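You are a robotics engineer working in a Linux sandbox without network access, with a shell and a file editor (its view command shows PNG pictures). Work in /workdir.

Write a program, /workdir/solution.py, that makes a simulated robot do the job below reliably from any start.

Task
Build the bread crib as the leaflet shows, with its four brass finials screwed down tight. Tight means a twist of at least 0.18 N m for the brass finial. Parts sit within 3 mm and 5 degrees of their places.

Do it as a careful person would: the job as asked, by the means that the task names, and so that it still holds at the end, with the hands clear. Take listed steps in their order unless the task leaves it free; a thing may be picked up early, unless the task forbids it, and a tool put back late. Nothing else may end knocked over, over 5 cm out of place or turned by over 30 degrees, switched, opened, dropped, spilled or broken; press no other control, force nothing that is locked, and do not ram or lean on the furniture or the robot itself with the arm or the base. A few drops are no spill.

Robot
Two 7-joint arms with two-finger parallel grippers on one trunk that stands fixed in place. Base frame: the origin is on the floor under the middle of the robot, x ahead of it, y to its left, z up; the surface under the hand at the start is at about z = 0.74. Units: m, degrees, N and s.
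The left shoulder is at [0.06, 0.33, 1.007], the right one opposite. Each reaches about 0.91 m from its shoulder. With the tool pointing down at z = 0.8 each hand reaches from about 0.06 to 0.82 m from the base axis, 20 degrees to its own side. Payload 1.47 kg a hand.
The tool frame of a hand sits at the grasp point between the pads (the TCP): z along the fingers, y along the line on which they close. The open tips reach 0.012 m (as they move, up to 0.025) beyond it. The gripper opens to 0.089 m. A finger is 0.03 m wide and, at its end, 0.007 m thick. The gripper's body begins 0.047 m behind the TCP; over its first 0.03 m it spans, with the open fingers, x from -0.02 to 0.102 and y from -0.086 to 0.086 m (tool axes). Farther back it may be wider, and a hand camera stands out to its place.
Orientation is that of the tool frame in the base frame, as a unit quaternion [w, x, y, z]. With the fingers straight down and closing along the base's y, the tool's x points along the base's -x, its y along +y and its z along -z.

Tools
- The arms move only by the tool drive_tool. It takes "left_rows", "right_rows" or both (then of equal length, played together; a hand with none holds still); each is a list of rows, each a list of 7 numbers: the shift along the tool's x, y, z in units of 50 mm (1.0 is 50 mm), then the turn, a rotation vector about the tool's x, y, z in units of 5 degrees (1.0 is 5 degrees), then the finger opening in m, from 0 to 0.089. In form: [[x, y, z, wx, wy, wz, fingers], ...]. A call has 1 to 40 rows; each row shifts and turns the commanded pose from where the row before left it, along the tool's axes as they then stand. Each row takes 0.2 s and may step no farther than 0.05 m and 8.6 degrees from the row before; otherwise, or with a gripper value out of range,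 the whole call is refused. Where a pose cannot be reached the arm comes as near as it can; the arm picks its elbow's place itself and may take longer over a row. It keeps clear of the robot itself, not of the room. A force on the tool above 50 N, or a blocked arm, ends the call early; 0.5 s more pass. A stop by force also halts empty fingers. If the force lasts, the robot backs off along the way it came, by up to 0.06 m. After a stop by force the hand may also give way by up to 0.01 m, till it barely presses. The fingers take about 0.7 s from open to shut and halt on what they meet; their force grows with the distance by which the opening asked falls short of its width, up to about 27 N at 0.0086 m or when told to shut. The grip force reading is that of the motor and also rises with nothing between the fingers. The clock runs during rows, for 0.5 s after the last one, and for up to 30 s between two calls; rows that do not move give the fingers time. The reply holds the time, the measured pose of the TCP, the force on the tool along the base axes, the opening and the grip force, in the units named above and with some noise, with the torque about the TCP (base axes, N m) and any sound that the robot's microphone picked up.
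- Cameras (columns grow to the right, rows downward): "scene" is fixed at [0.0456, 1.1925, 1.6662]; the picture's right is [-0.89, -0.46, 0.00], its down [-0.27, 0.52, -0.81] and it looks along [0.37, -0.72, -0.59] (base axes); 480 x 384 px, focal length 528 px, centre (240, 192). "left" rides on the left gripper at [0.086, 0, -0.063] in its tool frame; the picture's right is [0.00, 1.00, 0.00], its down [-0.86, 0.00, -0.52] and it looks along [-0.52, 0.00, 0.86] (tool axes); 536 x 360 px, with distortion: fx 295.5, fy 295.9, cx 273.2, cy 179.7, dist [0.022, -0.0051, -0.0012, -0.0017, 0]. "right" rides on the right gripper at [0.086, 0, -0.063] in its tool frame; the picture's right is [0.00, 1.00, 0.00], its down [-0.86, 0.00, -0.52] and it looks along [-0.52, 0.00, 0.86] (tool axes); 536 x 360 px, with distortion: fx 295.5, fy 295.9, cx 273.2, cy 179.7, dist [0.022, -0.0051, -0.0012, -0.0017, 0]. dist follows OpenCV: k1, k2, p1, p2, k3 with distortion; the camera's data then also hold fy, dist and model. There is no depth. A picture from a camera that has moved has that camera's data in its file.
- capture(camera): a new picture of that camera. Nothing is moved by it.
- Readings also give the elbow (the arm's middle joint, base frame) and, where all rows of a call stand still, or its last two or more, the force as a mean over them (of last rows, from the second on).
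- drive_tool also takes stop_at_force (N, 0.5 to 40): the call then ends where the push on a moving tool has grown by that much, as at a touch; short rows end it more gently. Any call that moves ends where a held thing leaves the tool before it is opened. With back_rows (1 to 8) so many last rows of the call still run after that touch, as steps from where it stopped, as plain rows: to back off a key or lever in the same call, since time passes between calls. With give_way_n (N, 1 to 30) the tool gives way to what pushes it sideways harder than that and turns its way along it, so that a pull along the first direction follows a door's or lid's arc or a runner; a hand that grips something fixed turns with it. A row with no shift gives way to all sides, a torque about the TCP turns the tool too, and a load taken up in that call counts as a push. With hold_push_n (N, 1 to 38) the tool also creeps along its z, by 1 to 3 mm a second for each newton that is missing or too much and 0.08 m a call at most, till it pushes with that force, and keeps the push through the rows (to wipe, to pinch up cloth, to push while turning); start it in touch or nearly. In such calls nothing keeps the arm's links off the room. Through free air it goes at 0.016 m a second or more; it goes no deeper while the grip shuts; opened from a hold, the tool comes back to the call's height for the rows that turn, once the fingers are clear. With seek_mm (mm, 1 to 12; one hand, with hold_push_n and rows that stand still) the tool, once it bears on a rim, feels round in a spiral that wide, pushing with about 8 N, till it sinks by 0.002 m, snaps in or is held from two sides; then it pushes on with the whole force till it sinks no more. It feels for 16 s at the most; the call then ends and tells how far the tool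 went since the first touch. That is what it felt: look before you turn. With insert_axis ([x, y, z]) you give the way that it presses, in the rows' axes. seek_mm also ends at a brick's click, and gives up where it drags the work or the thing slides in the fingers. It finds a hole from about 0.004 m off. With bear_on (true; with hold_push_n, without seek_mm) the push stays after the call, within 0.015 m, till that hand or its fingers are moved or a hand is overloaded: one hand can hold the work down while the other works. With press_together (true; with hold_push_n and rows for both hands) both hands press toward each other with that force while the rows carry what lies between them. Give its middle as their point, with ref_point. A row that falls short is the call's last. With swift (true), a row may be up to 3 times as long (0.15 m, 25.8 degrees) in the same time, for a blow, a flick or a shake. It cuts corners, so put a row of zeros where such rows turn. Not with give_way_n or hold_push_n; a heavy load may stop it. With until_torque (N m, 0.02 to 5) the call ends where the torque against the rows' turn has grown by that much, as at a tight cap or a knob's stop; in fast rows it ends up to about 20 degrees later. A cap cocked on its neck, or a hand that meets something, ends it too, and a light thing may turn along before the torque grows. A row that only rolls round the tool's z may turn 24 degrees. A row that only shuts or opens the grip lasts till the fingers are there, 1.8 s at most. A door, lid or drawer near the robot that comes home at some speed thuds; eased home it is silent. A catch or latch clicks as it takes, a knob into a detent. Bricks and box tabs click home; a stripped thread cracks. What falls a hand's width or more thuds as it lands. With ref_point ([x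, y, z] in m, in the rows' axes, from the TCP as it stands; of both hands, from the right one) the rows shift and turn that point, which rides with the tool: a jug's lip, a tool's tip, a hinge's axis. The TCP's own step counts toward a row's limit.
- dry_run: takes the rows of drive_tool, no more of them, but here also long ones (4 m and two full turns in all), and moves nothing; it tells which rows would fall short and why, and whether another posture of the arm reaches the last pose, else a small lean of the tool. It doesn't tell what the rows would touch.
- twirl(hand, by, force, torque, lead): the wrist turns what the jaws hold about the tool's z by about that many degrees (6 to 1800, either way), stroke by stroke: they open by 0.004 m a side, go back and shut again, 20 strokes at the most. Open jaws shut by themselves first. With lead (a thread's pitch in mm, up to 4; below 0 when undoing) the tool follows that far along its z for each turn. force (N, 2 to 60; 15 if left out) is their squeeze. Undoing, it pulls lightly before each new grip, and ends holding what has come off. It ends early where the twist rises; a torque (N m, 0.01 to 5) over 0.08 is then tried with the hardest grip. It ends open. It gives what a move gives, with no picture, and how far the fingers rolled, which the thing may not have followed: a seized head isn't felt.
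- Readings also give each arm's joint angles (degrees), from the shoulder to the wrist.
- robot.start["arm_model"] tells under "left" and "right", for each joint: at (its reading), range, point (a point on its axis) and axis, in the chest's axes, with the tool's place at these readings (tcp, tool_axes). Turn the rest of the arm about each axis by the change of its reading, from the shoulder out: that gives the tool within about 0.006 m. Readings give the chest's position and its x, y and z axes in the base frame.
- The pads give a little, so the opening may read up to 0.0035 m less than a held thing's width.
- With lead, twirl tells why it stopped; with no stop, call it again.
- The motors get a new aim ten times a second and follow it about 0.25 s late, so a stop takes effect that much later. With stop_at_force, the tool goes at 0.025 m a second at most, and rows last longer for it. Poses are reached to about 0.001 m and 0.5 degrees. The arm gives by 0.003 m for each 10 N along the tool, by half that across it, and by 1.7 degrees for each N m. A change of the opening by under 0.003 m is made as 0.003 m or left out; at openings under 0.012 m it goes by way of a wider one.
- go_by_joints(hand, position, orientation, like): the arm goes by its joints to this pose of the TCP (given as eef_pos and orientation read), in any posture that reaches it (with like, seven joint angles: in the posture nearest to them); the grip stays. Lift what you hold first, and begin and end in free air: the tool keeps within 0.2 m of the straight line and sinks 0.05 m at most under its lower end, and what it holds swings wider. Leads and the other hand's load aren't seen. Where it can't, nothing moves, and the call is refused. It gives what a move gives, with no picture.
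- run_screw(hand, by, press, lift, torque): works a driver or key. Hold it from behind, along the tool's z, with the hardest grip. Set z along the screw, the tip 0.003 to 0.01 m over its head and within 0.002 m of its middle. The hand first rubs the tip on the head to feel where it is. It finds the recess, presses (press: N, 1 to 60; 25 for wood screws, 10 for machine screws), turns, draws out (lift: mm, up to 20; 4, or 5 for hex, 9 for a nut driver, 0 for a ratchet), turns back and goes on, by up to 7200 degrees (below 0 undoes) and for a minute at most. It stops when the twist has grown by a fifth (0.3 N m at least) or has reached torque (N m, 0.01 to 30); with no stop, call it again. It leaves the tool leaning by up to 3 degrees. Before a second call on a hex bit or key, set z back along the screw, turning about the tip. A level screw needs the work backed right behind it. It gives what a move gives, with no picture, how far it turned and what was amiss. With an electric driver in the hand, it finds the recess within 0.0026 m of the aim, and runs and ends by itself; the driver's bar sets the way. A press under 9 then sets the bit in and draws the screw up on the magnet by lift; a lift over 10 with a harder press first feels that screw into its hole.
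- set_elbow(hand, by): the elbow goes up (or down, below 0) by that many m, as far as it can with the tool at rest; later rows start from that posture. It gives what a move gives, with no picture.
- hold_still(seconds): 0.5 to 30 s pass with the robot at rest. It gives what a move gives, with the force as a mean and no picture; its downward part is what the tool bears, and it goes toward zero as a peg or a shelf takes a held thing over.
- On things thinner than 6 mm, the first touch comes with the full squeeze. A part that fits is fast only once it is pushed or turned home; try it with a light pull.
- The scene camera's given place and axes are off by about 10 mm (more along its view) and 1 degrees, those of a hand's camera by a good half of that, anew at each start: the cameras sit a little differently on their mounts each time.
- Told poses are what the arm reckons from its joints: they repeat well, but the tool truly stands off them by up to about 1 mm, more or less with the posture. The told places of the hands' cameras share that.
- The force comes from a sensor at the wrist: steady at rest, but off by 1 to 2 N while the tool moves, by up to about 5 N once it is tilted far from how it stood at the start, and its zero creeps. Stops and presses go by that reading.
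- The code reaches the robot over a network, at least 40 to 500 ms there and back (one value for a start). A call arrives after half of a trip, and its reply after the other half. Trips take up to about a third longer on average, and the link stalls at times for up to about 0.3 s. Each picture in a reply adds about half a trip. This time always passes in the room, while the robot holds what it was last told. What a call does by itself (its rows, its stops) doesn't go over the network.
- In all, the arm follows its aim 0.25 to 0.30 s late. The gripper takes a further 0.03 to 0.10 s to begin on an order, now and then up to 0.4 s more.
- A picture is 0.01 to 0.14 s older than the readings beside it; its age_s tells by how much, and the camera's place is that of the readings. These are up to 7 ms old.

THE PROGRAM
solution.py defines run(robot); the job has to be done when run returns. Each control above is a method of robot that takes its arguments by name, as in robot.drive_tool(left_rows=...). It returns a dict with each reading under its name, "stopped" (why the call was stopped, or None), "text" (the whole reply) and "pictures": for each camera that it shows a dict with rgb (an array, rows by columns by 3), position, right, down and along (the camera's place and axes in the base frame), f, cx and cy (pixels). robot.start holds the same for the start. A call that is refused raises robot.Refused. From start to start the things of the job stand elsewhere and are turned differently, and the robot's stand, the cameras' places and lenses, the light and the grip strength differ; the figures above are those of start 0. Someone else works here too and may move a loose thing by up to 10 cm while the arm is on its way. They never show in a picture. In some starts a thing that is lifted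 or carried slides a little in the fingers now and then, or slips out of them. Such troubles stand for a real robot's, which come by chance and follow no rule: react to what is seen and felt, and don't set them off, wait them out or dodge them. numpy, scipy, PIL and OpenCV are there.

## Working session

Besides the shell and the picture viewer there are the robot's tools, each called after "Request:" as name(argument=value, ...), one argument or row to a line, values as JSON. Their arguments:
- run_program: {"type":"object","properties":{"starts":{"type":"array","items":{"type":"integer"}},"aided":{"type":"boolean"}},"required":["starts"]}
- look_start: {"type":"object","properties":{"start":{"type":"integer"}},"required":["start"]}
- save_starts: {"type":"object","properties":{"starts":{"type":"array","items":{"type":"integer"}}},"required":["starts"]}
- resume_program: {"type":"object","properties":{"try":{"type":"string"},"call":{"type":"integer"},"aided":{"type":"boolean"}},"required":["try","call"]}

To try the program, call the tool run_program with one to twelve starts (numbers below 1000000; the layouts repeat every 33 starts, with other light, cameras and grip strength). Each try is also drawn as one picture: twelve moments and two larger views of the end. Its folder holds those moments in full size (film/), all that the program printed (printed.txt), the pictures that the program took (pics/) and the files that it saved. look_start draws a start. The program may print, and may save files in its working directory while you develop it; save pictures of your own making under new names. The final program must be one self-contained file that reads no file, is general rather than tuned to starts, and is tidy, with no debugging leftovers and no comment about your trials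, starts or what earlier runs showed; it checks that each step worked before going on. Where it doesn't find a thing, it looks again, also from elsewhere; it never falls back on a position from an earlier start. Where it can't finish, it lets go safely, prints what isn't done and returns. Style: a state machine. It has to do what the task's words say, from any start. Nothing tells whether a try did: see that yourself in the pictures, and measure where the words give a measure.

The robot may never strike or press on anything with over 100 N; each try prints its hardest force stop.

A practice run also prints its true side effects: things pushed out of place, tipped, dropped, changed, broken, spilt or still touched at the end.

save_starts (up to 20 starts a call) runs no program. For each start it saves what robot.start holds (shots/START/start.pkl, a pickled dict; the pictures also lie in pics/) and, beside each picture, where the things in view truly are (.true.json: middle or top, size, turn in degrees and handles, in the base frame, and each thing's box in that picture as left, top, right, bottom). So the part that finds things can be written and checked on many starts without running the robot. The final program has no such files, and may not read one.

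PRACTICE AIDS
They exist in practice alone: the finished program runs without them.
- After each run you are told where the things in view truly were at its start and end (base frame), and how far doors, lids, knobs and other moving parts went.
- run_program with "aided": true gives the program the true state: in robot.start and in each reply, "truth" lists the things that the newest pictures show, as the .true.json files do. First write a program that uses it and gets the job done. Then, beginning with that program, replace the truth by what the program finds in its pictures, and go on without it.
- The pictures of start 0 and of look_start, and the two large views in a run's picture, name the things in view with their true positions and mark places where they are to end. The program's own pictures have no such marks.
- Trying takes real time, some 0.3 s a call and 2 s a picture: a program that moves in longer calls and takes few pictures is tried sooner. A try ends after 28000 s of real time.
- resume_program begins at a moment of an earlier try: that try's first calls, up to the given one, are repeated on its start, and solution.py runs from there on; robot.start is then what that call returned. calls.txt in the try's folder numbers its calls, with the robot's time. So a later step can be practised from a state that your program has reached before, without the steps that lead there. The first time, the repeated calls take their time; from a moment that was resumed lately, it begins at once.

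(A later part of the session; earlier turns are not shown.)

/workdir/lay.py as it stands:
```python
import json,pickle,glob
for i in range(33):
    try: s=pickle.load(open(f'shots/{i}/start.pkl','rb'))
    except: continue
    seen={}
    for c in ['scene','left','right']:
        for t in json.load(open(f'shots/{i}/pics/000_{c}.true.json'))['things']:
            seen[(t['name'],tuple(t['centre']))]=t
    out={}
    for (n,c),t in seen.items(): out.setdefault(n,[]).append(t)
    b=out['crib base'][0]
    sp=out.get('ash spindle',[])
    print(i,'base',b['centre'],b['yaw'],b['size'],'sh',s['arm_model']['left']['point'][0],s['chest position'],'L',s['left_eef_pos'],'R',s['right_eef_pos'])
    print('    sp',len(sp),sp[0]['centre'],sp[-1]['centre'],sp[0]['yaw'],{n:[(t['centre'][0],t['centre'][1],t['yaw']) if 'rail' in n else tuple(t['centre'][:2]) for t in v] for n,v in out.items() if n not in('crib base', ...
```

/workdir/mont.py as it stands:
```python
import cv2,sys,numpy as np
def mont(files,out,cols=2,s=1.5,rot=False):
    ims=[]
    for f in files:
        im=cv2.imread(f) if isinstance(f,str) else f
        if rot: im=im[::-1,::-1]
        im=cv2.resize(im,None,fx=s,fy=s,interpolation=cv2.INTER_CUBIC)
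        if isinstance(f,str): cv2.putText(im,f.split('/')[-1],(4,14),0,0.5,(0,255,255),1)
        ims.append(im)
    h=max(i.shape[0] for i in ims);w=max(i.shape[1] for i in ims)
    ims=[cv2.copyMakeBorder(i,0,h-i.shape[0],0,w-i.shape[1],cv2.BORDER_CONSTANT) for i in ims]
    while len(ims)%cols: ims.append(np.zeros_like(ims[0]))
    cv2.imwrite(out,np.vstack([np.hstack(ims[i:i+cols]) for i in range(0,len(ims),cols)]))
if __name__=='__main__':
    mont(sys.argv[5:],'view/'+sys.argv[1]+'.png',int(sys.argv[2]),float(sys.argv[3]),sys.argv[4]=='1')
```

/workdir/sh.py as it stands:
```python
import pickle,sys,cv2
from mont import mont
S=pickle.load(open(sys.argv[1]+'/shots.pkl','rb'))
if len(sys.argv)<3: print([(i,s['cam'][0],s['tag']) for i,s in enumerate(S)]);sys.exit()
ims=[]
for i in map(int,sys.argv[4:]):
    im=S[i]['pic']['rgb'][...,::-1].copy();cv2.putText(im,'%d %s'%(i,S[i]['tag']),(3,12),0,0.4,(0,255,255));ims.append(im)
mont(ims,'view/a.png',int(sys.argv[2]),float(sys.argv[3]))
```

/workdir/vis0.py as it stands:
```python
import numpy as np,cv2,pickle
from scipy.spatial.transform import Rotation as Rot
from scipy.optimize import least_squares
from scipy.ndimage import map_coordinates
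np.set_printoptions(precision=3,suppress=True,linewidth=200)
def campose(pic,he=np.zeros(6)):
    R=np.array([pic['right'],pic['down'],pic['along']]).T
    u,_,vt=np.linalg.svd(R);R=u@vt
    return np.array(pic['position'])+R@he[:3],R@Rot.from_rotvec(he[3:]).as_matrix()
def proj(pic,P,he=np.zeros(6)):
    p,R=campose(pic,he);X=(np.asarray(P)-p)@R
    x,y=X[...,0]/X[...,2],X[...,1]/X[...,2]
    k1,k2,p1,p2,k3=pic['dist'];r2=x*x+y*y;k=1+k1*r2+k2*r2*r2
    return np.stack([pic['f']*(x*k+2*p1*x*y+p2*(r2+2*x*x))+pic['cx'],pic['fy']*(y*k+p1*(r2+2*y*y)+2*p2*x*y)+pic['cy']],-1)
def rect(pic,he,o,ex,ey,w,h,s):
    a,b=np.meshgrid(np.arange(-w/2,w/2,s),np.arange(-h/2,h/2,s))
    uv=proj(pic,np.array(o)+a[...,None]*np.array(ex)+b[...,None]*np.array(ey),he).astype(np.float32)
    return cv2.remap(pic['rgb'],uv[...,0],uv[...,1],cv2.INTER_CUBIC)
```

```bash
cd /workdir && python3 sh.py runs/009_start0 3 1.2 0 1 2 3 4 5 6 7 8 9 10 11; python3 lay.py
```

```text
0 base [0.442, 0.164, 0.807] -179.0 [0.25, 0.146, 0.135] sh [0.06, 0.33, 0.0] [0.0, -0.0001, 1.0071] L [0.3925, 0.2454, 1.0813] R [0.4421, -0.137, 1.0428]
    sp 8 [0.564, 0.499, 0.804] [0.616, 0.361, 0.804] -90.0 {'turned post': [(0.587, -0.206), (0.632, -0.002), (0.549, -0.358), (0.622, 0.143)], 'long rail': [(0.753, 0.54, 109.0), (0.709, 0.187, -85.0)], 'short rail': [(0.783, 0.153, 86.0)]}
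1 base [0.487, 0.008, 0.807] 100.0 [0.25, 0.146, 0.135] sh [0.06, 0.33, 0.0] [-0.0001, 0.0001, 1.007] L [0.4793, 0.6312, 1.0208] R [0.3951, -0.241, 1.0934]
    sp 8 [0.614, 0.349, 0.804] [0.666, 0.211, 0.804] -90.0 {'turned post': [(0.752, -0.165), (0.643, -0.264), (0.443, -0.205), (0.699, -0.349)], 'long rail': [(0.724, 0.163, 90.0), (0.848, 0.307, 89.0)], 'short rail': [(0.633, -0.476, 129.0)]}
2 base [0.51, 0.149, 0.807] -94.0 [0.25, 0.146, 0.135] sh [0.06, 0.33, 0.0] [0.0002, 0.0002, 1.007] L [0.408, 0.219, 1.0955] R [0.4755, -0.1197, 1.0546]
    sp 8 [0.564, 0.449, 0.804] [0.616, 0.311, 0.804] -90.0 {'turned post': [(0.601, -0.113), (0.729, 0.05), (0.451, -0.067), (0.587, -0.2)], 'long rail': [(0.701, 0.295, -85.0), (0.771, 0.278, -90.0)], 'short rail': [(0.659, 0.02, -87.0)]}
3 base [0.517, 0.076, 0.807] 15.0 [0.25, 0.146, 0.135] sh [0.06, 0.33, 0.0] [0.0, -0.0, 1.007] L [0.4359, 0.1545, 1.0196] R [0.4223, -0.1908, 1.0527]
    sp 8 [0.564, 0.399, 0.804] [0.616, 0.261, 0.804] -90.0 {'turned post': [(0.435, -0.202), (0.557, -0.175), (0.482, -0.075), (0.578, -0.397)], 'long rail': [(0.715, 0.147, 95.0), (0.784, 0.241, -90.0)], 'short rail': [(0.67, -0.279, -95.0)]}
4 base [0.488, 0.045, 0.807] 13.0 [0.25, 0.146, 0.135] sh [0.06, 0.33, 0.0] [0.0001, 0.0001, 1.007] L [0.4132, 0.2078, 1.0583] R [0.3732, -0.1181, 1.0852]
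    sp 8 [0.564, 0.349, 0.804] [0.616, 0.211, 0.804] -90.0 {'turned post': [(0.542, -0.322), (0.642, -0.395), (0.583, -0.146), (0.548, -0.096)], 'long rail': [(0.447, 0.297, 61.0), (0.691, 0.293, 90.0)], 'short rail': [(0.689, -0.066, -83.0)]}
5 base [0.467, 0.088, 0.807] 69.0 [0.25, 0.146, 0.135] sh [0.06, 0.33, 0.0] [-0.0001, -0.0001, 1.007] L [0.4368, 0.153, 1.0009] R [0.4123, -0.2099, 1.0592]
    sp 8 [0.564, 0.449, 0.804] [0.616, 0.311, 0.804] -90.0 {'turned post': [(0.732, -0.202), (0.527, -0.21), (0.521, -0.118), (0.652, -0.212)], 'long rail': [(0.708, 0.22, -92.0), (0.764, 0.298, -89.0)], 'short rail': [(0.736, 0.01, -25.0)]}
6 base [0.595, 0.0, 0.807] -90.0 [0.25, 0.146, 0.135] sh [0.06, 0.33, 0.0] [-0.0, -0.0001, 1.007] L [0.4412, 0.1399, 1.0308] R [0.5326, -0.2355, 1.0006]
    sp 8 [0.564, 0.349, 0.804] [0.616, 0.211, 0.804] -90.0 {'turned post': [(0.69, -0.332), (0.774, -0.343), (0.409, -0.238), (0.509, -0.475)], 'long rail': [(0.6, 0.157, 1.0), (0.797, 0.296, 161.0)], 'short rail': [(0.708, -0.092, -91.0)]}
7 base [0.582, 0.128, 0.807] -91.0 [0.25, 0.146, 0.135] sh [0.06, 0.33, 0.0] [-0.0, -0.0, 1.0072] L [0.4321, 0.2475, 1.0464] R [0.4623, -0.1696, 1.0084]
    sp 8 [0.564, 0.449, 0.804] [0.616, 0.311, 0.804] -90.0 {'turned post': [(0.517, -0.076), (0.626, -0.265), (0.44, -0.001), (0.522, -0.219)], 'long rail': [(0.7, 0.299, -91.0), (0.77, 0.209, 98.0)], 'short rail': [(0.692, -0.14, -100.0)]}
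8 base [0.501, 0.222, 0.808] -163.0 [0.25, 0.146, 0.135] sh [0.06, 0.33, 0.0] [-0.0001, 0.0002, 1.0071] L [0.3048, 0.6469, 1.0533] R [0.4416, -0.1401, 1.046]
    sp 8 [0.564, 0.499, 0.804] [0.616, 0.361, 0.804] -90.0 {'turned post': [(0.757, -0.058), (0.492, -0.145), (0.605, -0.241), (0.605, -0.341)], 'long rail': [(0.692, 0.315, -88.0), (0.773, 0.335, -102.0)], 'short rail': [(0.504, -0.028, 105.0)]}
9 base [0.546, 0.068, 0.807] -18.0 [0.25, 0.146, 0.135] sh [0.06, 0.33, 0.0] [0.0002, -0.0001, 1.0068] L [0.4426, 0.1359, 1.036] R [0.4029, -0.2276, 1.0401]
    sp 8 [0.614, 0.349, 0.804] [0.666, 0.211, 0.804] -90.0 {'turned post': [(0.603, -0.372), (0.565, -0.274), (0.621, -0.264), (0.896, -0.321)], 'long rail': [(0.749, 0.133, -91.0), (0.827, 0.11, -100.0)], 'short rail': [(0.774, -0.205, 90.0)]}
10 base [0.532, 0.13, 0.807] -178.0 [0.25, 0.146, 0.135] sh [0.06, 0.33, 0.0] [0.0002, -0.0, 1.007] L [0.3168, 0.6373, 1.0666] R [0.3729, -0.1194, 1.0933]
    sp 8 [0.614, 0.499, 0.804] [0.666, 0.361, 0.804] -90.0 {'turned post': [(0.518, -0.005), (0.54, -0.267), (0.755, 0.068), (0.743, -0.265)], 'long rail': [(0.773, 0.435, -91.0), (0.62, 0.256, -172.0)], 'short rail': [(0.63, -0.083, -136.0)]}
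11 base [0.691, 0.011, 0.807] -90.0 [0.25, 0.146, 0.135] sh [0.06, 0.33, 0.0] [0.0001, 0.0, 1.007] L [0.4535, 0.6644, 1.0343] R [0.3643, -0.143, 1.0831]
    sp 8 [0.664, 0.349, 0.804] [0.716, 0.211, 0.804] -90.0 {'turned post': [(0.842, -0.414), (0.807, -0.073), (0.716, -0.436), (0.567, -0.09)], 'long rail': [(0.808, 0.099, -90.0), (0.65, 0.429, 164.0)], 'short rail': [(0.823, -0.211, -55.0)]}
12 base [0.482, -0.002, 0.807] -19.0 [0.25, 0.146, 0.135] sh [0.06, 0.33, 0.0] [-0.0001, 0.0001, 1.0072] L [0.4531, 0.0938, 1.0335] R [0.4333, -0.312, 1.0323]
    sp 8 [0.564, 0.299, 0.804] [0.616, 0.161, 0.804] -90.0 {'turned post': [(0.672, -0.397), (0.727, -0.209), (0.484, -0.209), (0.485, -0.275)], 'long rail': [(0.69, 0.152, 80.0), (0.758, 0.071, -92.0)], 'short rail': [(0.614, -0.27, 43.0)]}
13 base [0.588, 0.028, 0.807] -94.0 [0.25, 0.146, 0.135] sh [0.06, 0.33, 0.0] [0.0001, -0.0, 1.0069] L [0.4477, 0.6707, 1.0029] R [0.4808, -0.2606, 0.9922]
    sp 8 [0.564, 0.349, 0.804] [0.616, 0.211, 0.804] -90.0 {'turned post': [(0.781, -0.428), (0.627, -0.209), (0.449, -0.42), (0.714, -0.301)], 'long rail': [(0.713, 0.122, -87.0), (0.772, 0.258, -95.0)], 'short rail': [(0.715, -0.112, -91.0)]}
14 base [0.554, 0.205, 0.807] 161.0 [0.25, 0.146, 0.135] sh [0.06, 0.33, 0.0] [-0.0003, -0.0001, 1.007] L [0.2812, 0.664, 0.9856] R [0.4601, -0.0483, 0.9947]
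    sp 8 [0.614, 0.499, 0.804] [0.666, 0.361, 0.804] -90.0 {'turned post': [(0.454, -0.128), (0.517, -0.122), (0.657, -0.026), (0.586, -0.16)], 'long rail': [(0.757, 0.309, -88.0), (0.815, 0.292, -89.0)], 'short rail': [(0.753, 0.085, -91.0)]}
15 base [0.437, 0.163, 0.807] 12.0 [0.25, 0.146, 0.135] sh [0.06, 0.33, 0.0] [0.0, -0.0, 1.007] L [0.387, 0.2538, 1.0945] R [0.4362, -0.1544, 1.0612]
    sp 8 [0.564, 0.449, 0.804] [0.616, 0.311, 0.804] -90.0 {'turned post': [(0.535, -0.203), (0.553, -0.359), (0.391, -0.191), (0.728, -0.258)], 'long rail': [(0.696, 0.173, -85.0), (0.767, 0.233, 94.0)], 'short rail': [(0.636, -0.061, -171.0)]}
16 base [0.595, 0.0, 0.807] -90.0 [0.25, 0.146, 0.135] sh [0.06, 0.33, 0.0] [0.0002, 0.0001, 1.0069] L [0.4411, 0.1399, 0.9847] R [0.588, -0.2972, 0.9875]
    sp 8 [0.564, 0.349, 0.804] [0.616, 0.211, 0.804] -90.0 {'turned post': [(0.561, -0.311), (0.602, -0.479), (0.643, -0.362), (0.414, -0.264)], 'long rail': [(0.704, 0.125, -91.0), (0.772, 0.136, -88.0)], 'short rail': [(0.555, -0.204, 16.0)]}
17 base [0.497, 0.051, 0.807] 101.0 [0.25, 0.146, 0.135] sh [0.06, 0.33, 0.0] [-0.0, -0.0001, 1.0071] L [0.4449, 0.6729, 0.9987] R [0.4034, -0.2265, 1.0475]
    sp 8 [0.614, 0.349, 0.804] [0.666, 0.211, 0.804] -90.0 {'turned post': [(0.551, -0.245), (0.868, -0.268), (0.497, -0.298), (0.789, -0.282)], 'long rail': [(0.764, 0.189, -91.0), (0.828, 0.141, -86.0)], 'short rail': [(0.642, -0.19, -78.0)]}
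18 base [0.64, 0.014, 0.807] -90.0 [0.25, 0.146, 0.135] sh [0.06, 0.33, 0.0] [0.0001, -0.0002, 1.007] L [0.454, 0.0897, 1.0484] R [0.3861, -0.2558, 1.0569]
    sp 8 [0.614, 0.349, 0.804] [0.666, 0.211, 0.804] -90.0 {'turned post': [(0.69, -0.428), (0.896, -0.311), (0.679, -0.314), (0.512, -0.458)], 'long rail': [(0.76, 0.094, 91.0), (0.815, 0.155, -88.0)], 'short rail': [(0.756, -0.206, -120.0)]}
19 base [0.44, 0.001, 0.807] 14.0 [0.25, 0.146, 0.135] sh [0.06, 0.33, 0.0] [0.0001, -0.0, 1.0069] L [0.475, 0.6361, 1.0241] R [0.3881, -0.2523, 1.095]
    sp 8 [0.564, 0.299, 0.804] [0.616, 0.161, 0.804] -90.0 {'turned post': [(0.469, -0.426), (0.601, -0.278), (0.606, -0.336), (0.622, -0.198)], 'long rail': [(0.716, 0.179, -84.0), (0.773, 0.135, -92.0)], 'short rail': [(0.661, 0.059, 90.0)]}
20 base [0.537, 0.011, 0.807] 173.0 [0.25, 0.146, 0.135] sh [0.06, 0.33, 0.0] [0.0, -0.0001, 1.0071] L [0.5765, 0.2672, 1.0066] R [0.5025, -0.2834, 1.0068]
    sp 8 [0.564, 0.349, 0.804] [0.616, 0.211, 0.804] -90.0 {'turned post': [(0.703, 0.006), (0.525, -0.356), (0.567, -0.253), (0.548, -0.188)], 'long rail': [(0.701, 0.323, 90.0), (0.764, 0.084, -82.0)], 'short rail': [(0.744, -0.377, 78.0)]}
21 base [0.653, 0.082, 0.807] -91.0 [0.25, 0.146, 0.135] sh [0.06, 0.33, 0.0] [-0.0001, -0.0, 1.0072] L [0.4432, 0.6757, 1.0336] R [0.5934, -0.2882, 1.0102]
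    sp 8 [0.614, 0.399, 0.804] [0.666, 0.261, 0.804] -90.0 {'turned post': [(0.523, -0.19), (0.504, 0.009), (0.527, -0.106), (0.645, -0.091)], 'long rail': [(0.765, 0.191, -87.0), (0.819, 0.195, -87.0)], 'short rail': [(0.82, -0.027, 88.0)]}
22 base [0.507, 0.082, 0.807] -4.0 [0.25, 0.146, 0.135] sh [0.06, 0.33, 0.0] [0.0001, -0.0, 1.0072] L [0.4496, 0.2039, 0.9874] R [0.4067, -0.2211, 1.0481]
    sp 8 [0.564, 0.349, 0.804] [0.616, 0.211, 0.804] -90.0 {'turned post': [(0.466, -0.039), (0.509, -0.306), (0.73, -0.211), (0.549, -0.363)], 'long rail': [(0.722, 0.146, -90.0), (0.677, 0.146, -89.0)], 'short rail': [(0.638, -0.132, -15.0)]}
23 base [0.482, 0.149, 0.807] 152.0 [0.25, 0.146, 0.135] sh [0.06, 0.33, 0.0] [-0.0, 0.0, 1.007] L [0.4134, 0.2074, 1.0947] R [0.4996, -0.1081, 0.9968]
    sp 8 [0.564, 0.449, 0.804] [0.616, 0.311, 0.804] -90.0 {'turned post': [(0.444, -0.131), (0.774, 0.002), (0.557, -0.381), (0.589, -0.056)], 'long rail': [(0.696, 0.356, 75.0), (0.782, 0.231, -89.0)], 'short rail': [(0.719, 0.058, -86.0)]}
24 base [0.587, -0.056, 0.807] 1.0 [0.25, 0.146, 0.135] sh [0.06, 0.33, 0.0] [0.0001, -0.0001, 1.0069] L [0.4451, 0.2304, 1.0782] R [0.4328, -0.1638, 1.0402]
    sp 8 [0.614, 0.399, 0.804] [0.666, 0.261, 0.804] -90.0 {'turned post': [(0.464, -0.359), (0.835, -0.308), (0.649, -0.439), (0.644, -0.303)], 'long rail': [(0.765, 0.187, -85.0), (0.841, 0.234, -89.0)], 'short rail': [(0.665, -0.203, 171.0)]}
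25 base [0.647, 0.007, 0.807] -85.0 [0.25, 0.146, 0.135] sh [0.06, 0.33, 0.0] [-0.0001, -0.0001, 1.007] L [0.4534, 0.6646, 1.0551] R [0.4297, -0.1736, 1.0643]
    sp 8 [0.614, 0.349, 0.804] [0.666, 0.211, 0.804] -90.0 {'turned post': [(0.507, -0.09), (0.782, -0.505), (0.602, -0.397), (0.691, -0.159)], 'long rail': [(0.76, 0.145, -91.0), (0.81, 0.276, 91.0)], 'short rail': [(0.735, -0.318, 107.0)]}
26 base [0.595, 0.0, 0.807] -90.0 [0.25, 0.146, 0.135] sh [0.06, 0.33, 0.0] [-0.0002, 0.0001, 1.007] L [0.4465, 0.1226, 1.0508] R [0.466, -0.2449, 0.9943]
    sp 8 [0.564, 0.349, 0.804] [0.616, 0.211, 0.804] -90.0 {'turned post': [(0.458, 0.092), (0.589, -0.29), (0.843, -0.191), (0.437, -0.104)], 'long rail': [(0.71, 0.16, -95.0), (0.775, 0.17, -91.0)], 'short rail': [(0.516, -0.211, 175.0)]}
27 base [0.482, 0.051, 0.807] -34.0 [0.25, 0.146, 0.135] sh [0.06, 0.33, 0.0] [-0.0001, -0.0001, 1.007] L [0.4857, 0.2222, 0.9973] R [0.5765, -0.2559, 0.9985]
    sp 8 [0.564, 0.399, 0.804] [0.616, 0.261, 0.804] -90.0 {'turned post': [(0.377, -0.371), (0.605, -0.304), (0.394, -0.223), (0.685, -0.157)], 'long rail': [(0.527, 0.498, 179.0), (0.715, 0.284, 85.0)], 'short rail': [(0.687, 0.035, -111.0)]}
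28 base [0.562, 0.04, 0.807] 161.0 [0.25, 0.146, 0.135] sh [0.06, 0.33, 0.0] [-0.0001, -0.0, 1.0069] L [0.4847, 0.6226, 1.004] R [0.4071, -0.2199, 1.0933]
    sp 8 [0.614, 0.349, 0.804] [0.666, 0.211, 0.804] -90.0 {'turned post': [(0.814, -0.028), (0.614, -0.304), (0.479, -0.106), (0.545, -0.497)], 'long rail': [(0.756, 0.222, 88.0), (0.818, 0.159, -92.0)], 'short rail': [(0.795, -0.14, -114.0)]}
29 base [0.425, 0.115, 0.807] 176.0 [0.25, 0.146, 0.135] sh [0.06, 0.33, 0.0] [-0.0, 0.0, 1.0069] L [0.3328, 0.6228, 1.0074] R [0.4414, -0.1394, 1.0477]
    sp 7 [0.564, 0.403, 0.804] [0.616, 0.311, 0.804] -90.0 {'turned post': [(0.64, -0.031), (0.453, -0.207), (0.642, 0.074), (0.613, -0.402)], 'long rail': [(0.686, 0.288, -85.0), (0.749, 0.189, -87.0)], 'short rail': [(0.619, -0.188, -100.0), (0.71, -0.156, 62.0)]}
30 base [0.46, 0.166, 0.807] 173.0 [0.25, 0.146, 0.135] sh [0.06, 0.33, 0.0] [0.0001, -0.0, 1.007] L [0.3667, 0.2825, 1.0942] R [0.4435, -0.1328, 1.0451]
    sp 8 [0.564, 0.449, 0.804] [0.616, 0.311, 0.804] -90.0 {'turned post': [(0.532, 0.043), (0.626, -0.184), (0.538, -0.126), (0.756, -0.029)], 'long rail': [(0.704, 0.302, -85.0), (0.772, 0.233, -86.0)], 'short rail': [(0.423, -0.078, 114.0)]}
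31 base [0.593, 0.069, 0.807] -91.0 [0.25, 0.146, 0.135] sh [0.06, 0.33, 0.0] [-0.0, 0.0002, 1.0071] L [0.4464, 0.2479, 1.0841] R [0.4256, -0.1811, 1.0827]
    sp 8 [0.564, 0.399, 0.804] [0.616, 0.261, 0.804] -90.0 {'turned post': [(0.456, 0.024), (0.605, -0.453), (0.505, -0.131), (0.647, -0.31)], 'long rail': [(0.726, 0.155, -91.0), (0.798, 0.338, -88.0)], 'short rail': [(0.612, -0.108, 170.0)]}
32 base [0.544, 0.067, 0.807] -89.0 [0.25, 0.146, 0.135] sh [0.06, 0.33, 0.0] [0.0001, 0.0001, 1.0071] L [0.4866, 0.2208, 1.0026] R [0.4174, -0.1995, 1.0235]
    sp 8 [0.564, 0.399, 0.804] [0.616, 0.261, 0.804] -90.0 {'turned post': [(0.799, -0.228), (0.515, -0.285), (0.862, -0.197), (0.735, -0.408)], 'long rail': [(0.729, 0.229, 115.0), (0.664, 0.498, -166.0)], 'short rail': [(0.695, -0.123, -92.0)]}
```

View /workdir/view/a.png

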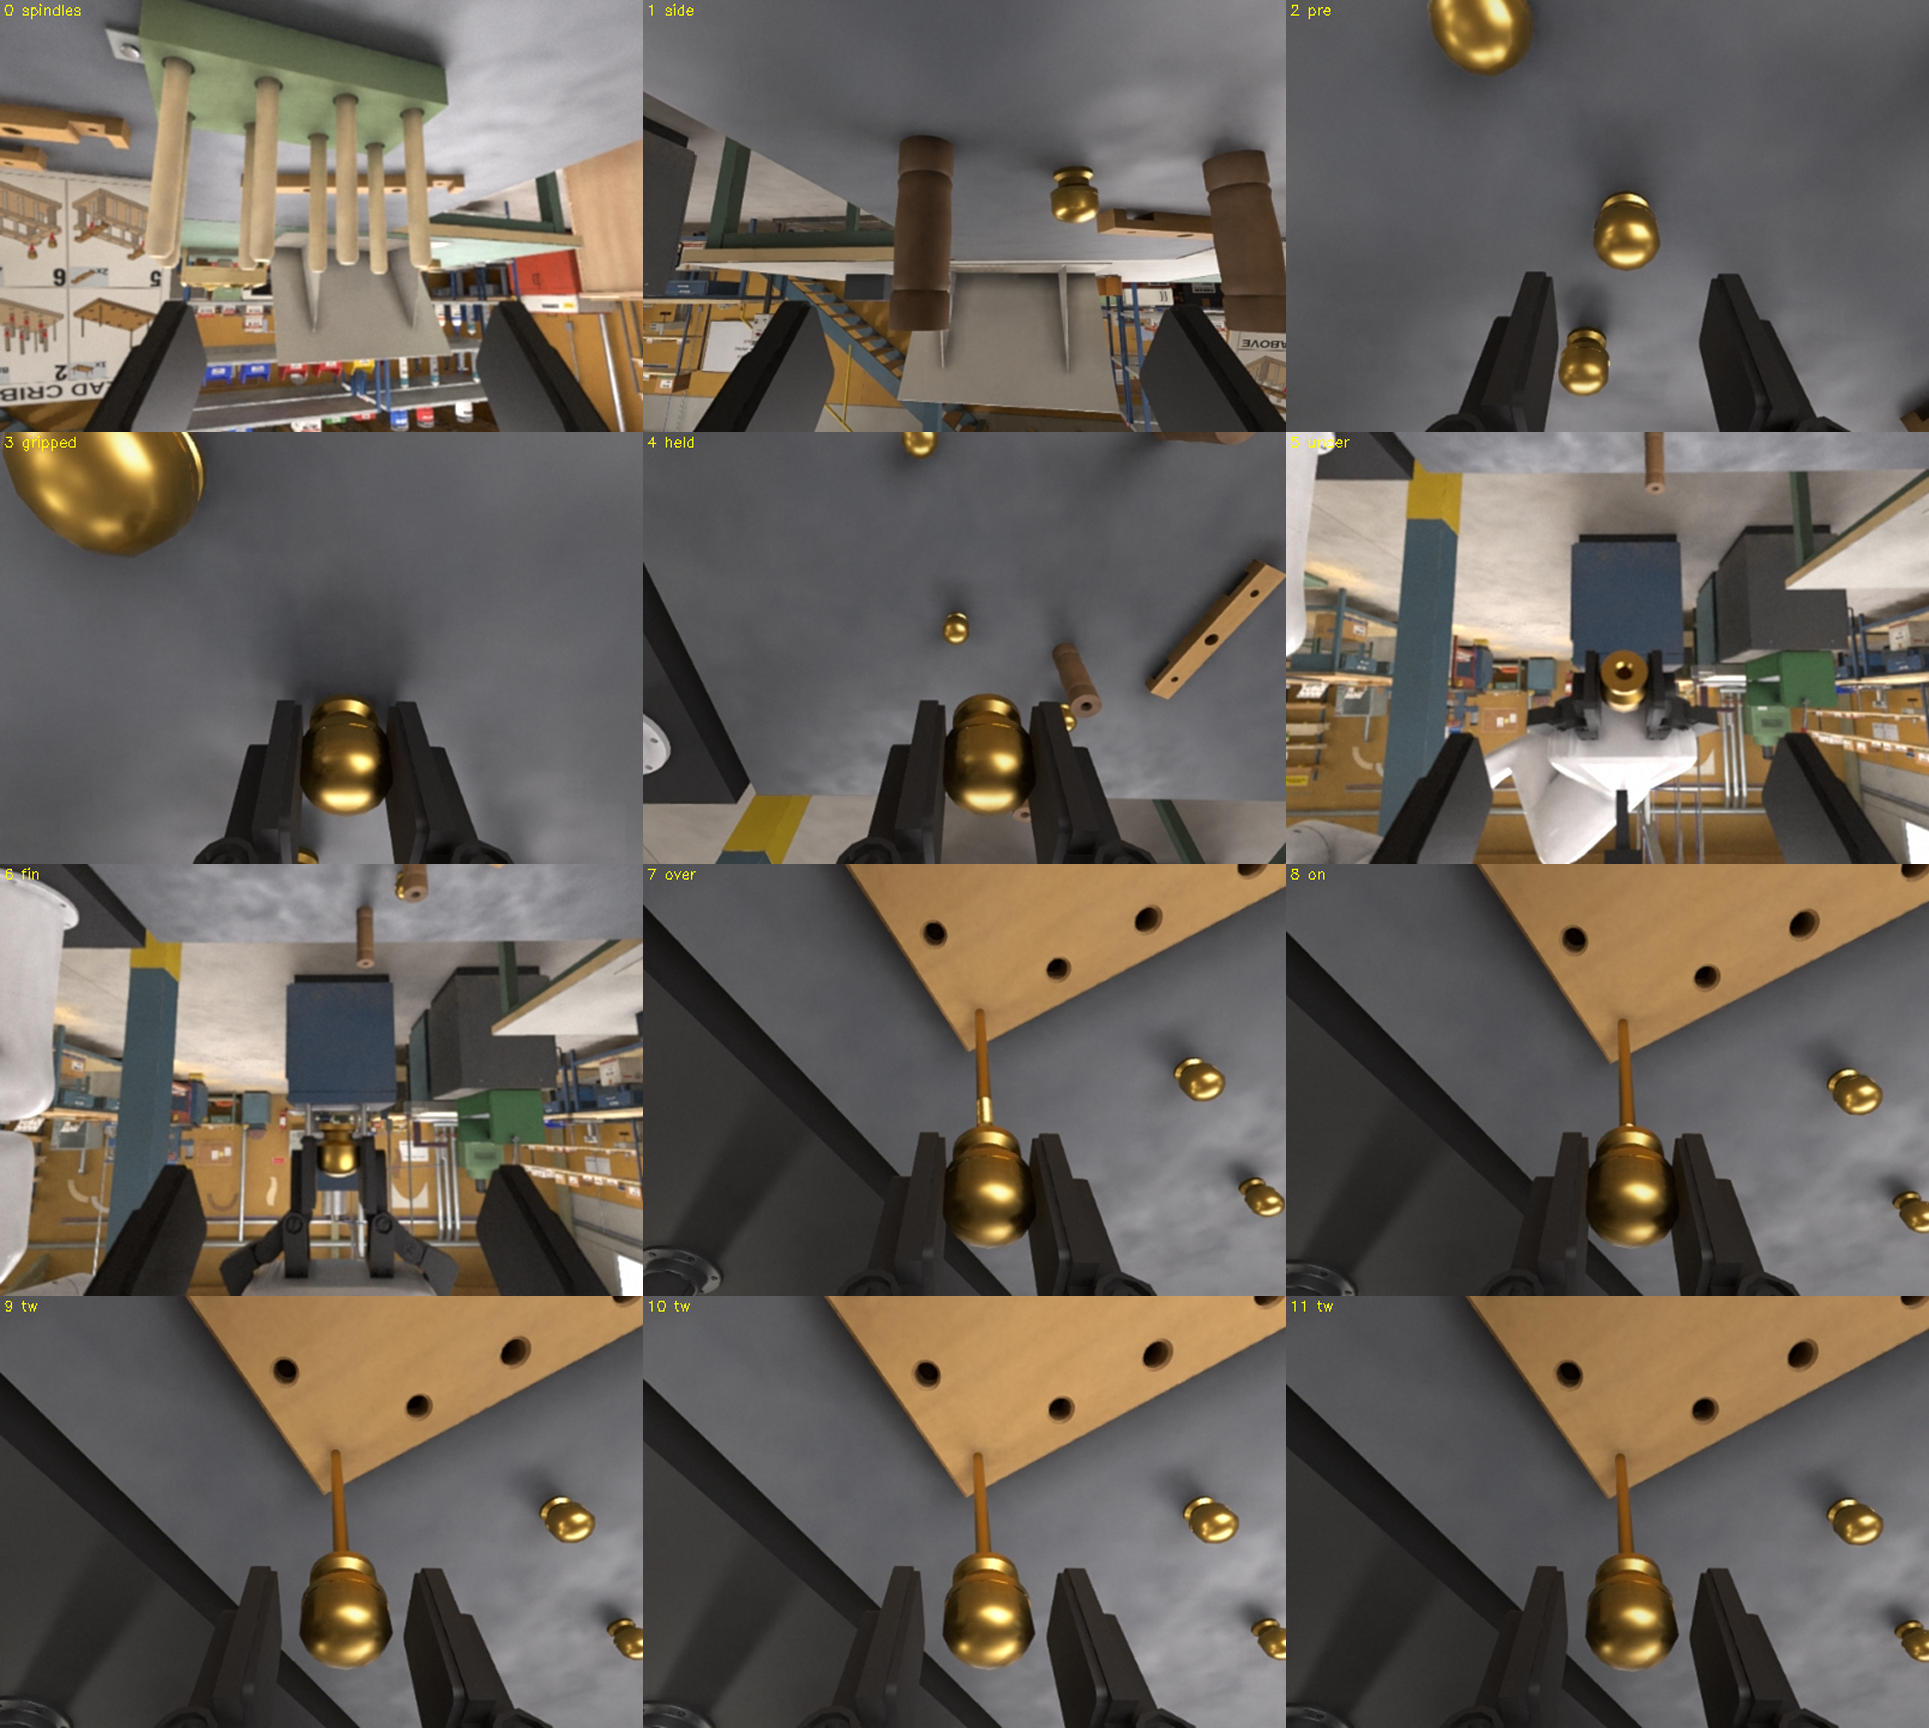

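```bash
cd /workdir && cat > t.py <<'E'
from vis0 import *
from mont import mont
S=pickle.load(open('runs/009_start0/shots.pkl','rb'))
he=np.load('he_left.npy')[4:10]
def side(pic,he,c,w,h,s=1e-4):
    p,R=campose(pic,he);d=np.array(c)-p;d[2]=0;d/=np.linalg.norm(d);ex=np.cross(d,[0,0,1])
    im=rect(pic,he,c,ex,[0,0,-1],w,h,s)[...,::-1].copy()
    for k in range(0,int(h/s),50): cv2.line(im,(0,k),(12 if k%100 else 25,k),(0,255,255))
    for k in range(0,int(w/s),50): cv2.line(im,(k,0),(k,12 if k%100 else 25),(0,255,255))
    return im
ims=[side(S[1]['pic'],np.zeros(6),[0.549,-0.358,0.785],0.05,0.11),side(S[1]['pic'],np.zeros(6),[0.595,-0.285,0.785],0.05,0.11),side(S[0]['pic'],he,[0.564,0.453,0.82],0.04,0.11),side(S[6]['pic'],he,[0.5,-0.07,1.10],0.05,0.11)]
mont(ims,'view/a.png',4,1)
s=pickle.load(open('shots/0/start.pkl','rb'));print(s['arm_model']);print(s.keys())
E
python3 t.py; cat runs/009_start0/printed.txt | tail -12; tail -20 runs/006_start0/calls.txt
```

```text
{'left': {'at': [35.1, -27.48, -15.9, 123.07, -7.27, 83.62, -158.24], 'range': [[-175.0, 175.0], [-116.0, 118.0], [-175.0, 175.0], [-3.0, 181.0], [-175.0, 175.0], [-95.0, 178.0], [-175.0, 175.0]], 'point': [[0.06, 0.33, 0.0], [0.06, 0.33, 0.0], [-0.0506, 0.4077, 0.26], [-0.0057, 0.3937, 0.2832], [0.3221, 0.2736, 0.3212], [0.3221, 0.2736, 0.3212], [0.3926, 0.2454, 0.2241]], 'axis': [[0.0, 0.0, -1.0], [0.575, 0.8181, 0.0], [0.3775, -0.2653, -0.8872], [0.3542, 0.9266, -0.1264], [-0.923, 0.3682, 0.1123], [0.3704, 0.9289, -0.0005], [0.0012, 0.0001, 1.0]], 'slides': [False, False, False, False, False, False, False], 'tcp': [0.3924, 0.2454, 0.0743], 'tool_axes': [[-1.0, -0.0003, 0.0012], [-0.0002, 1.0, -0.0001], [-0.0012, -0.0001, -1.0]]}, 'right': {'at': [55.33, -11.18, -25.99, 115.1, -5.0, 75.0, -148.9], 'range':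 [[-175.0, 175.0], [-116.0, 118.0], [-175.0, 175.0], [-3.0, 181.0], [-175.0, 175.0], [-95.0, 178.0], [-175.0, 175.0]], 'point': [[0.06, -0.33, 0.0], [0.06, -0.33, 0.0], [0.0277, -0.3767, 0.2874], [0.0729, -0.3517, 0.2966], [0.3769, -0.1764, 0.2827], [0.3769, -0.1764, 0.2827], [0.442, -0.1371, 0.1857]], 'axis': [[0.0, 0.0, 1.0], [-0.8225, 0.5688, 0.0], [-0.1103, -0.1595, 0.981], [-0.4948, 0.8648, 0.085], [0.8273, 0.4988, -0.2583], [-0.5161, 0.8565, 0.0007], [0.0001, 0.0009, -1.0]], 'slides': [False, False, False, False, False, False, False], 'tcp': [0.442, -0.137, 0.0359], 'tool_axes': [[-1.0, 0.0005, -0.0001], [0.0005, 1.0, 0.0009], [0.0001, 0.0009, -1.0]]}}
dict_keys(['stopped', 'text', 't', 'left_eef_pos', 'left_orientation', 'left_force', 'left_torque', 'left_grip_width', 'left_grasp_force', 'left_joint angles', 'left_elbow', 'right_eef_pos', 'right_orientation', 'right_force', 'right_torque', 'right_grip_width', 'right_grasp_force', 'right_joint angles', 'right_elbow', 'chest position', 'chest axes', 'pictures', 'arm_model'])
grip   r 35.2 [ 0.4937 -0.0877  0.7722] e [-0.3  0.3  0.2] [-0.3 -0.  -0. ] F [0.5, -0.2, 0.1] T [-0.01, 0.09, 0.01] w 0.0257 26.5 
by     r 38.8 [ 0.4938 -0.0881  1.0002] e [-0.2 -0.1  0.2] [-0.2 -0.  -0. ] F [0.3, -0.2, -1.0] T [0.04, 0.04, 0.01] w 0.0257 27.0 
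show   r 41.9 [ 0.5001 -0.1207  1.1006] e [ 0.1 -0.7  0.6] [-0.   0.   0.1] F [-0.3, 0.6, 0.3] T [-0.19, -0.02, -0.03] w 0.0257 26.7 
l      l 53.1 [ 0.5002 -0.0293  1.1301] e [0.2 0.7 0.1] [-0.2 -0.2 -0. ] F [-2.4, 0.2, -0.3] T [-0.04, -0.23, 0.3] w 0.0887 0.0 
by     r 72.1 [0.3389 0.1102 0.9193] e [-0.5 -0.6 -0.7] [-0.3 -0.   0. ] F [0.2, -0.2, -0.9] T [0.04, 0.05, 0.01] w 0.0257 27.3 
by     r 78.0 [0.3394 0.1108 0.9039] e [0.  0.  8.9] [-0.3 -0.   0. ] F [-0.1, -0.2, -0.8] T [0.0, 0.03, 0.01] w 0.0257 27.0 ["stopped in row 19 (right hand): the force on the tool changed by as much as was asked; the commanded pose now lies on the row's line, as far along as the tool got"]
twirl  r 127.0 [0.3397 0.1099 0.9037] e [ 0.3 -0.9 -0.2] [-0.3 -0.3 -0.7] F [0.3, -0.3, -0.1] T [0.05, 0.05, 0.0] w 0.0388 0.1 ['fingers rolled: 720.0', 'strokes: 6']
46.154009103775024 [41.2, 14.2, 17.8, 110.6, -5.8, 56.3, 2.5] ['stopped', 'text', 't', 'fingers rolled', 'strokes', 'pictures']
twirl  r 176.7 [0.3396 0.1104 0.9023] e [ 0.2 -0.4 -1.6] [-0.3 -0.6 -1. ] F [0.2, -0.4, -0.3] T [0.06, 0.04, 0.0] w 0.0388 0.1 ['fingers rolled: 720.0', 'strokes: 6']
49.043683767318726 [35.3, 14.9, 24.3, 110.7, -8.3, 56.2, 4.6] ['stopped', 'text', 't', 'fingers rolled', 'strokes', 'pictures']
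twirl  r 228.5 [0.3395 0.1095 0.8994] e [ 0.1 -1.3 -4.5] [-0.4 -0.7 -0.8] F [0.4, -0.3, -0.6] T [0.05, 0.09, 0.01] w 0.0388 0.1 ['fingers rolled: 720.0', 'strokes: 6']
47.75605082511902 [34.1, 15.2, 25.7, 111.0, -9.1, 55.8, 5.0] ['stopped', 'text', 't', 'fingers rolled', 'strokes', 'pictures']
150 247.8 s drive_tool
151 249.8 s drive_tool
152 250.7 s go_by_joints
153 252.1 s drive_tool
154 253.4 s drive_tool
155 255.2 s drive_tool
156 257.1 s drive_tool
157 259.8 s drive_tool
158 261.9 s drive_tool
159 262.2 s capture
160 267.0 s drive_tool
161 268.9 s drive_tool
162 270.7 s drive_tool
163 272.2 s drive_tool
164 272.4 s capture
165 274.4 s drive_tool
166 275.8 s drive_tool
167 276.0 s capture
168 278.6 s drive_tool
169 278.9 s capture
```

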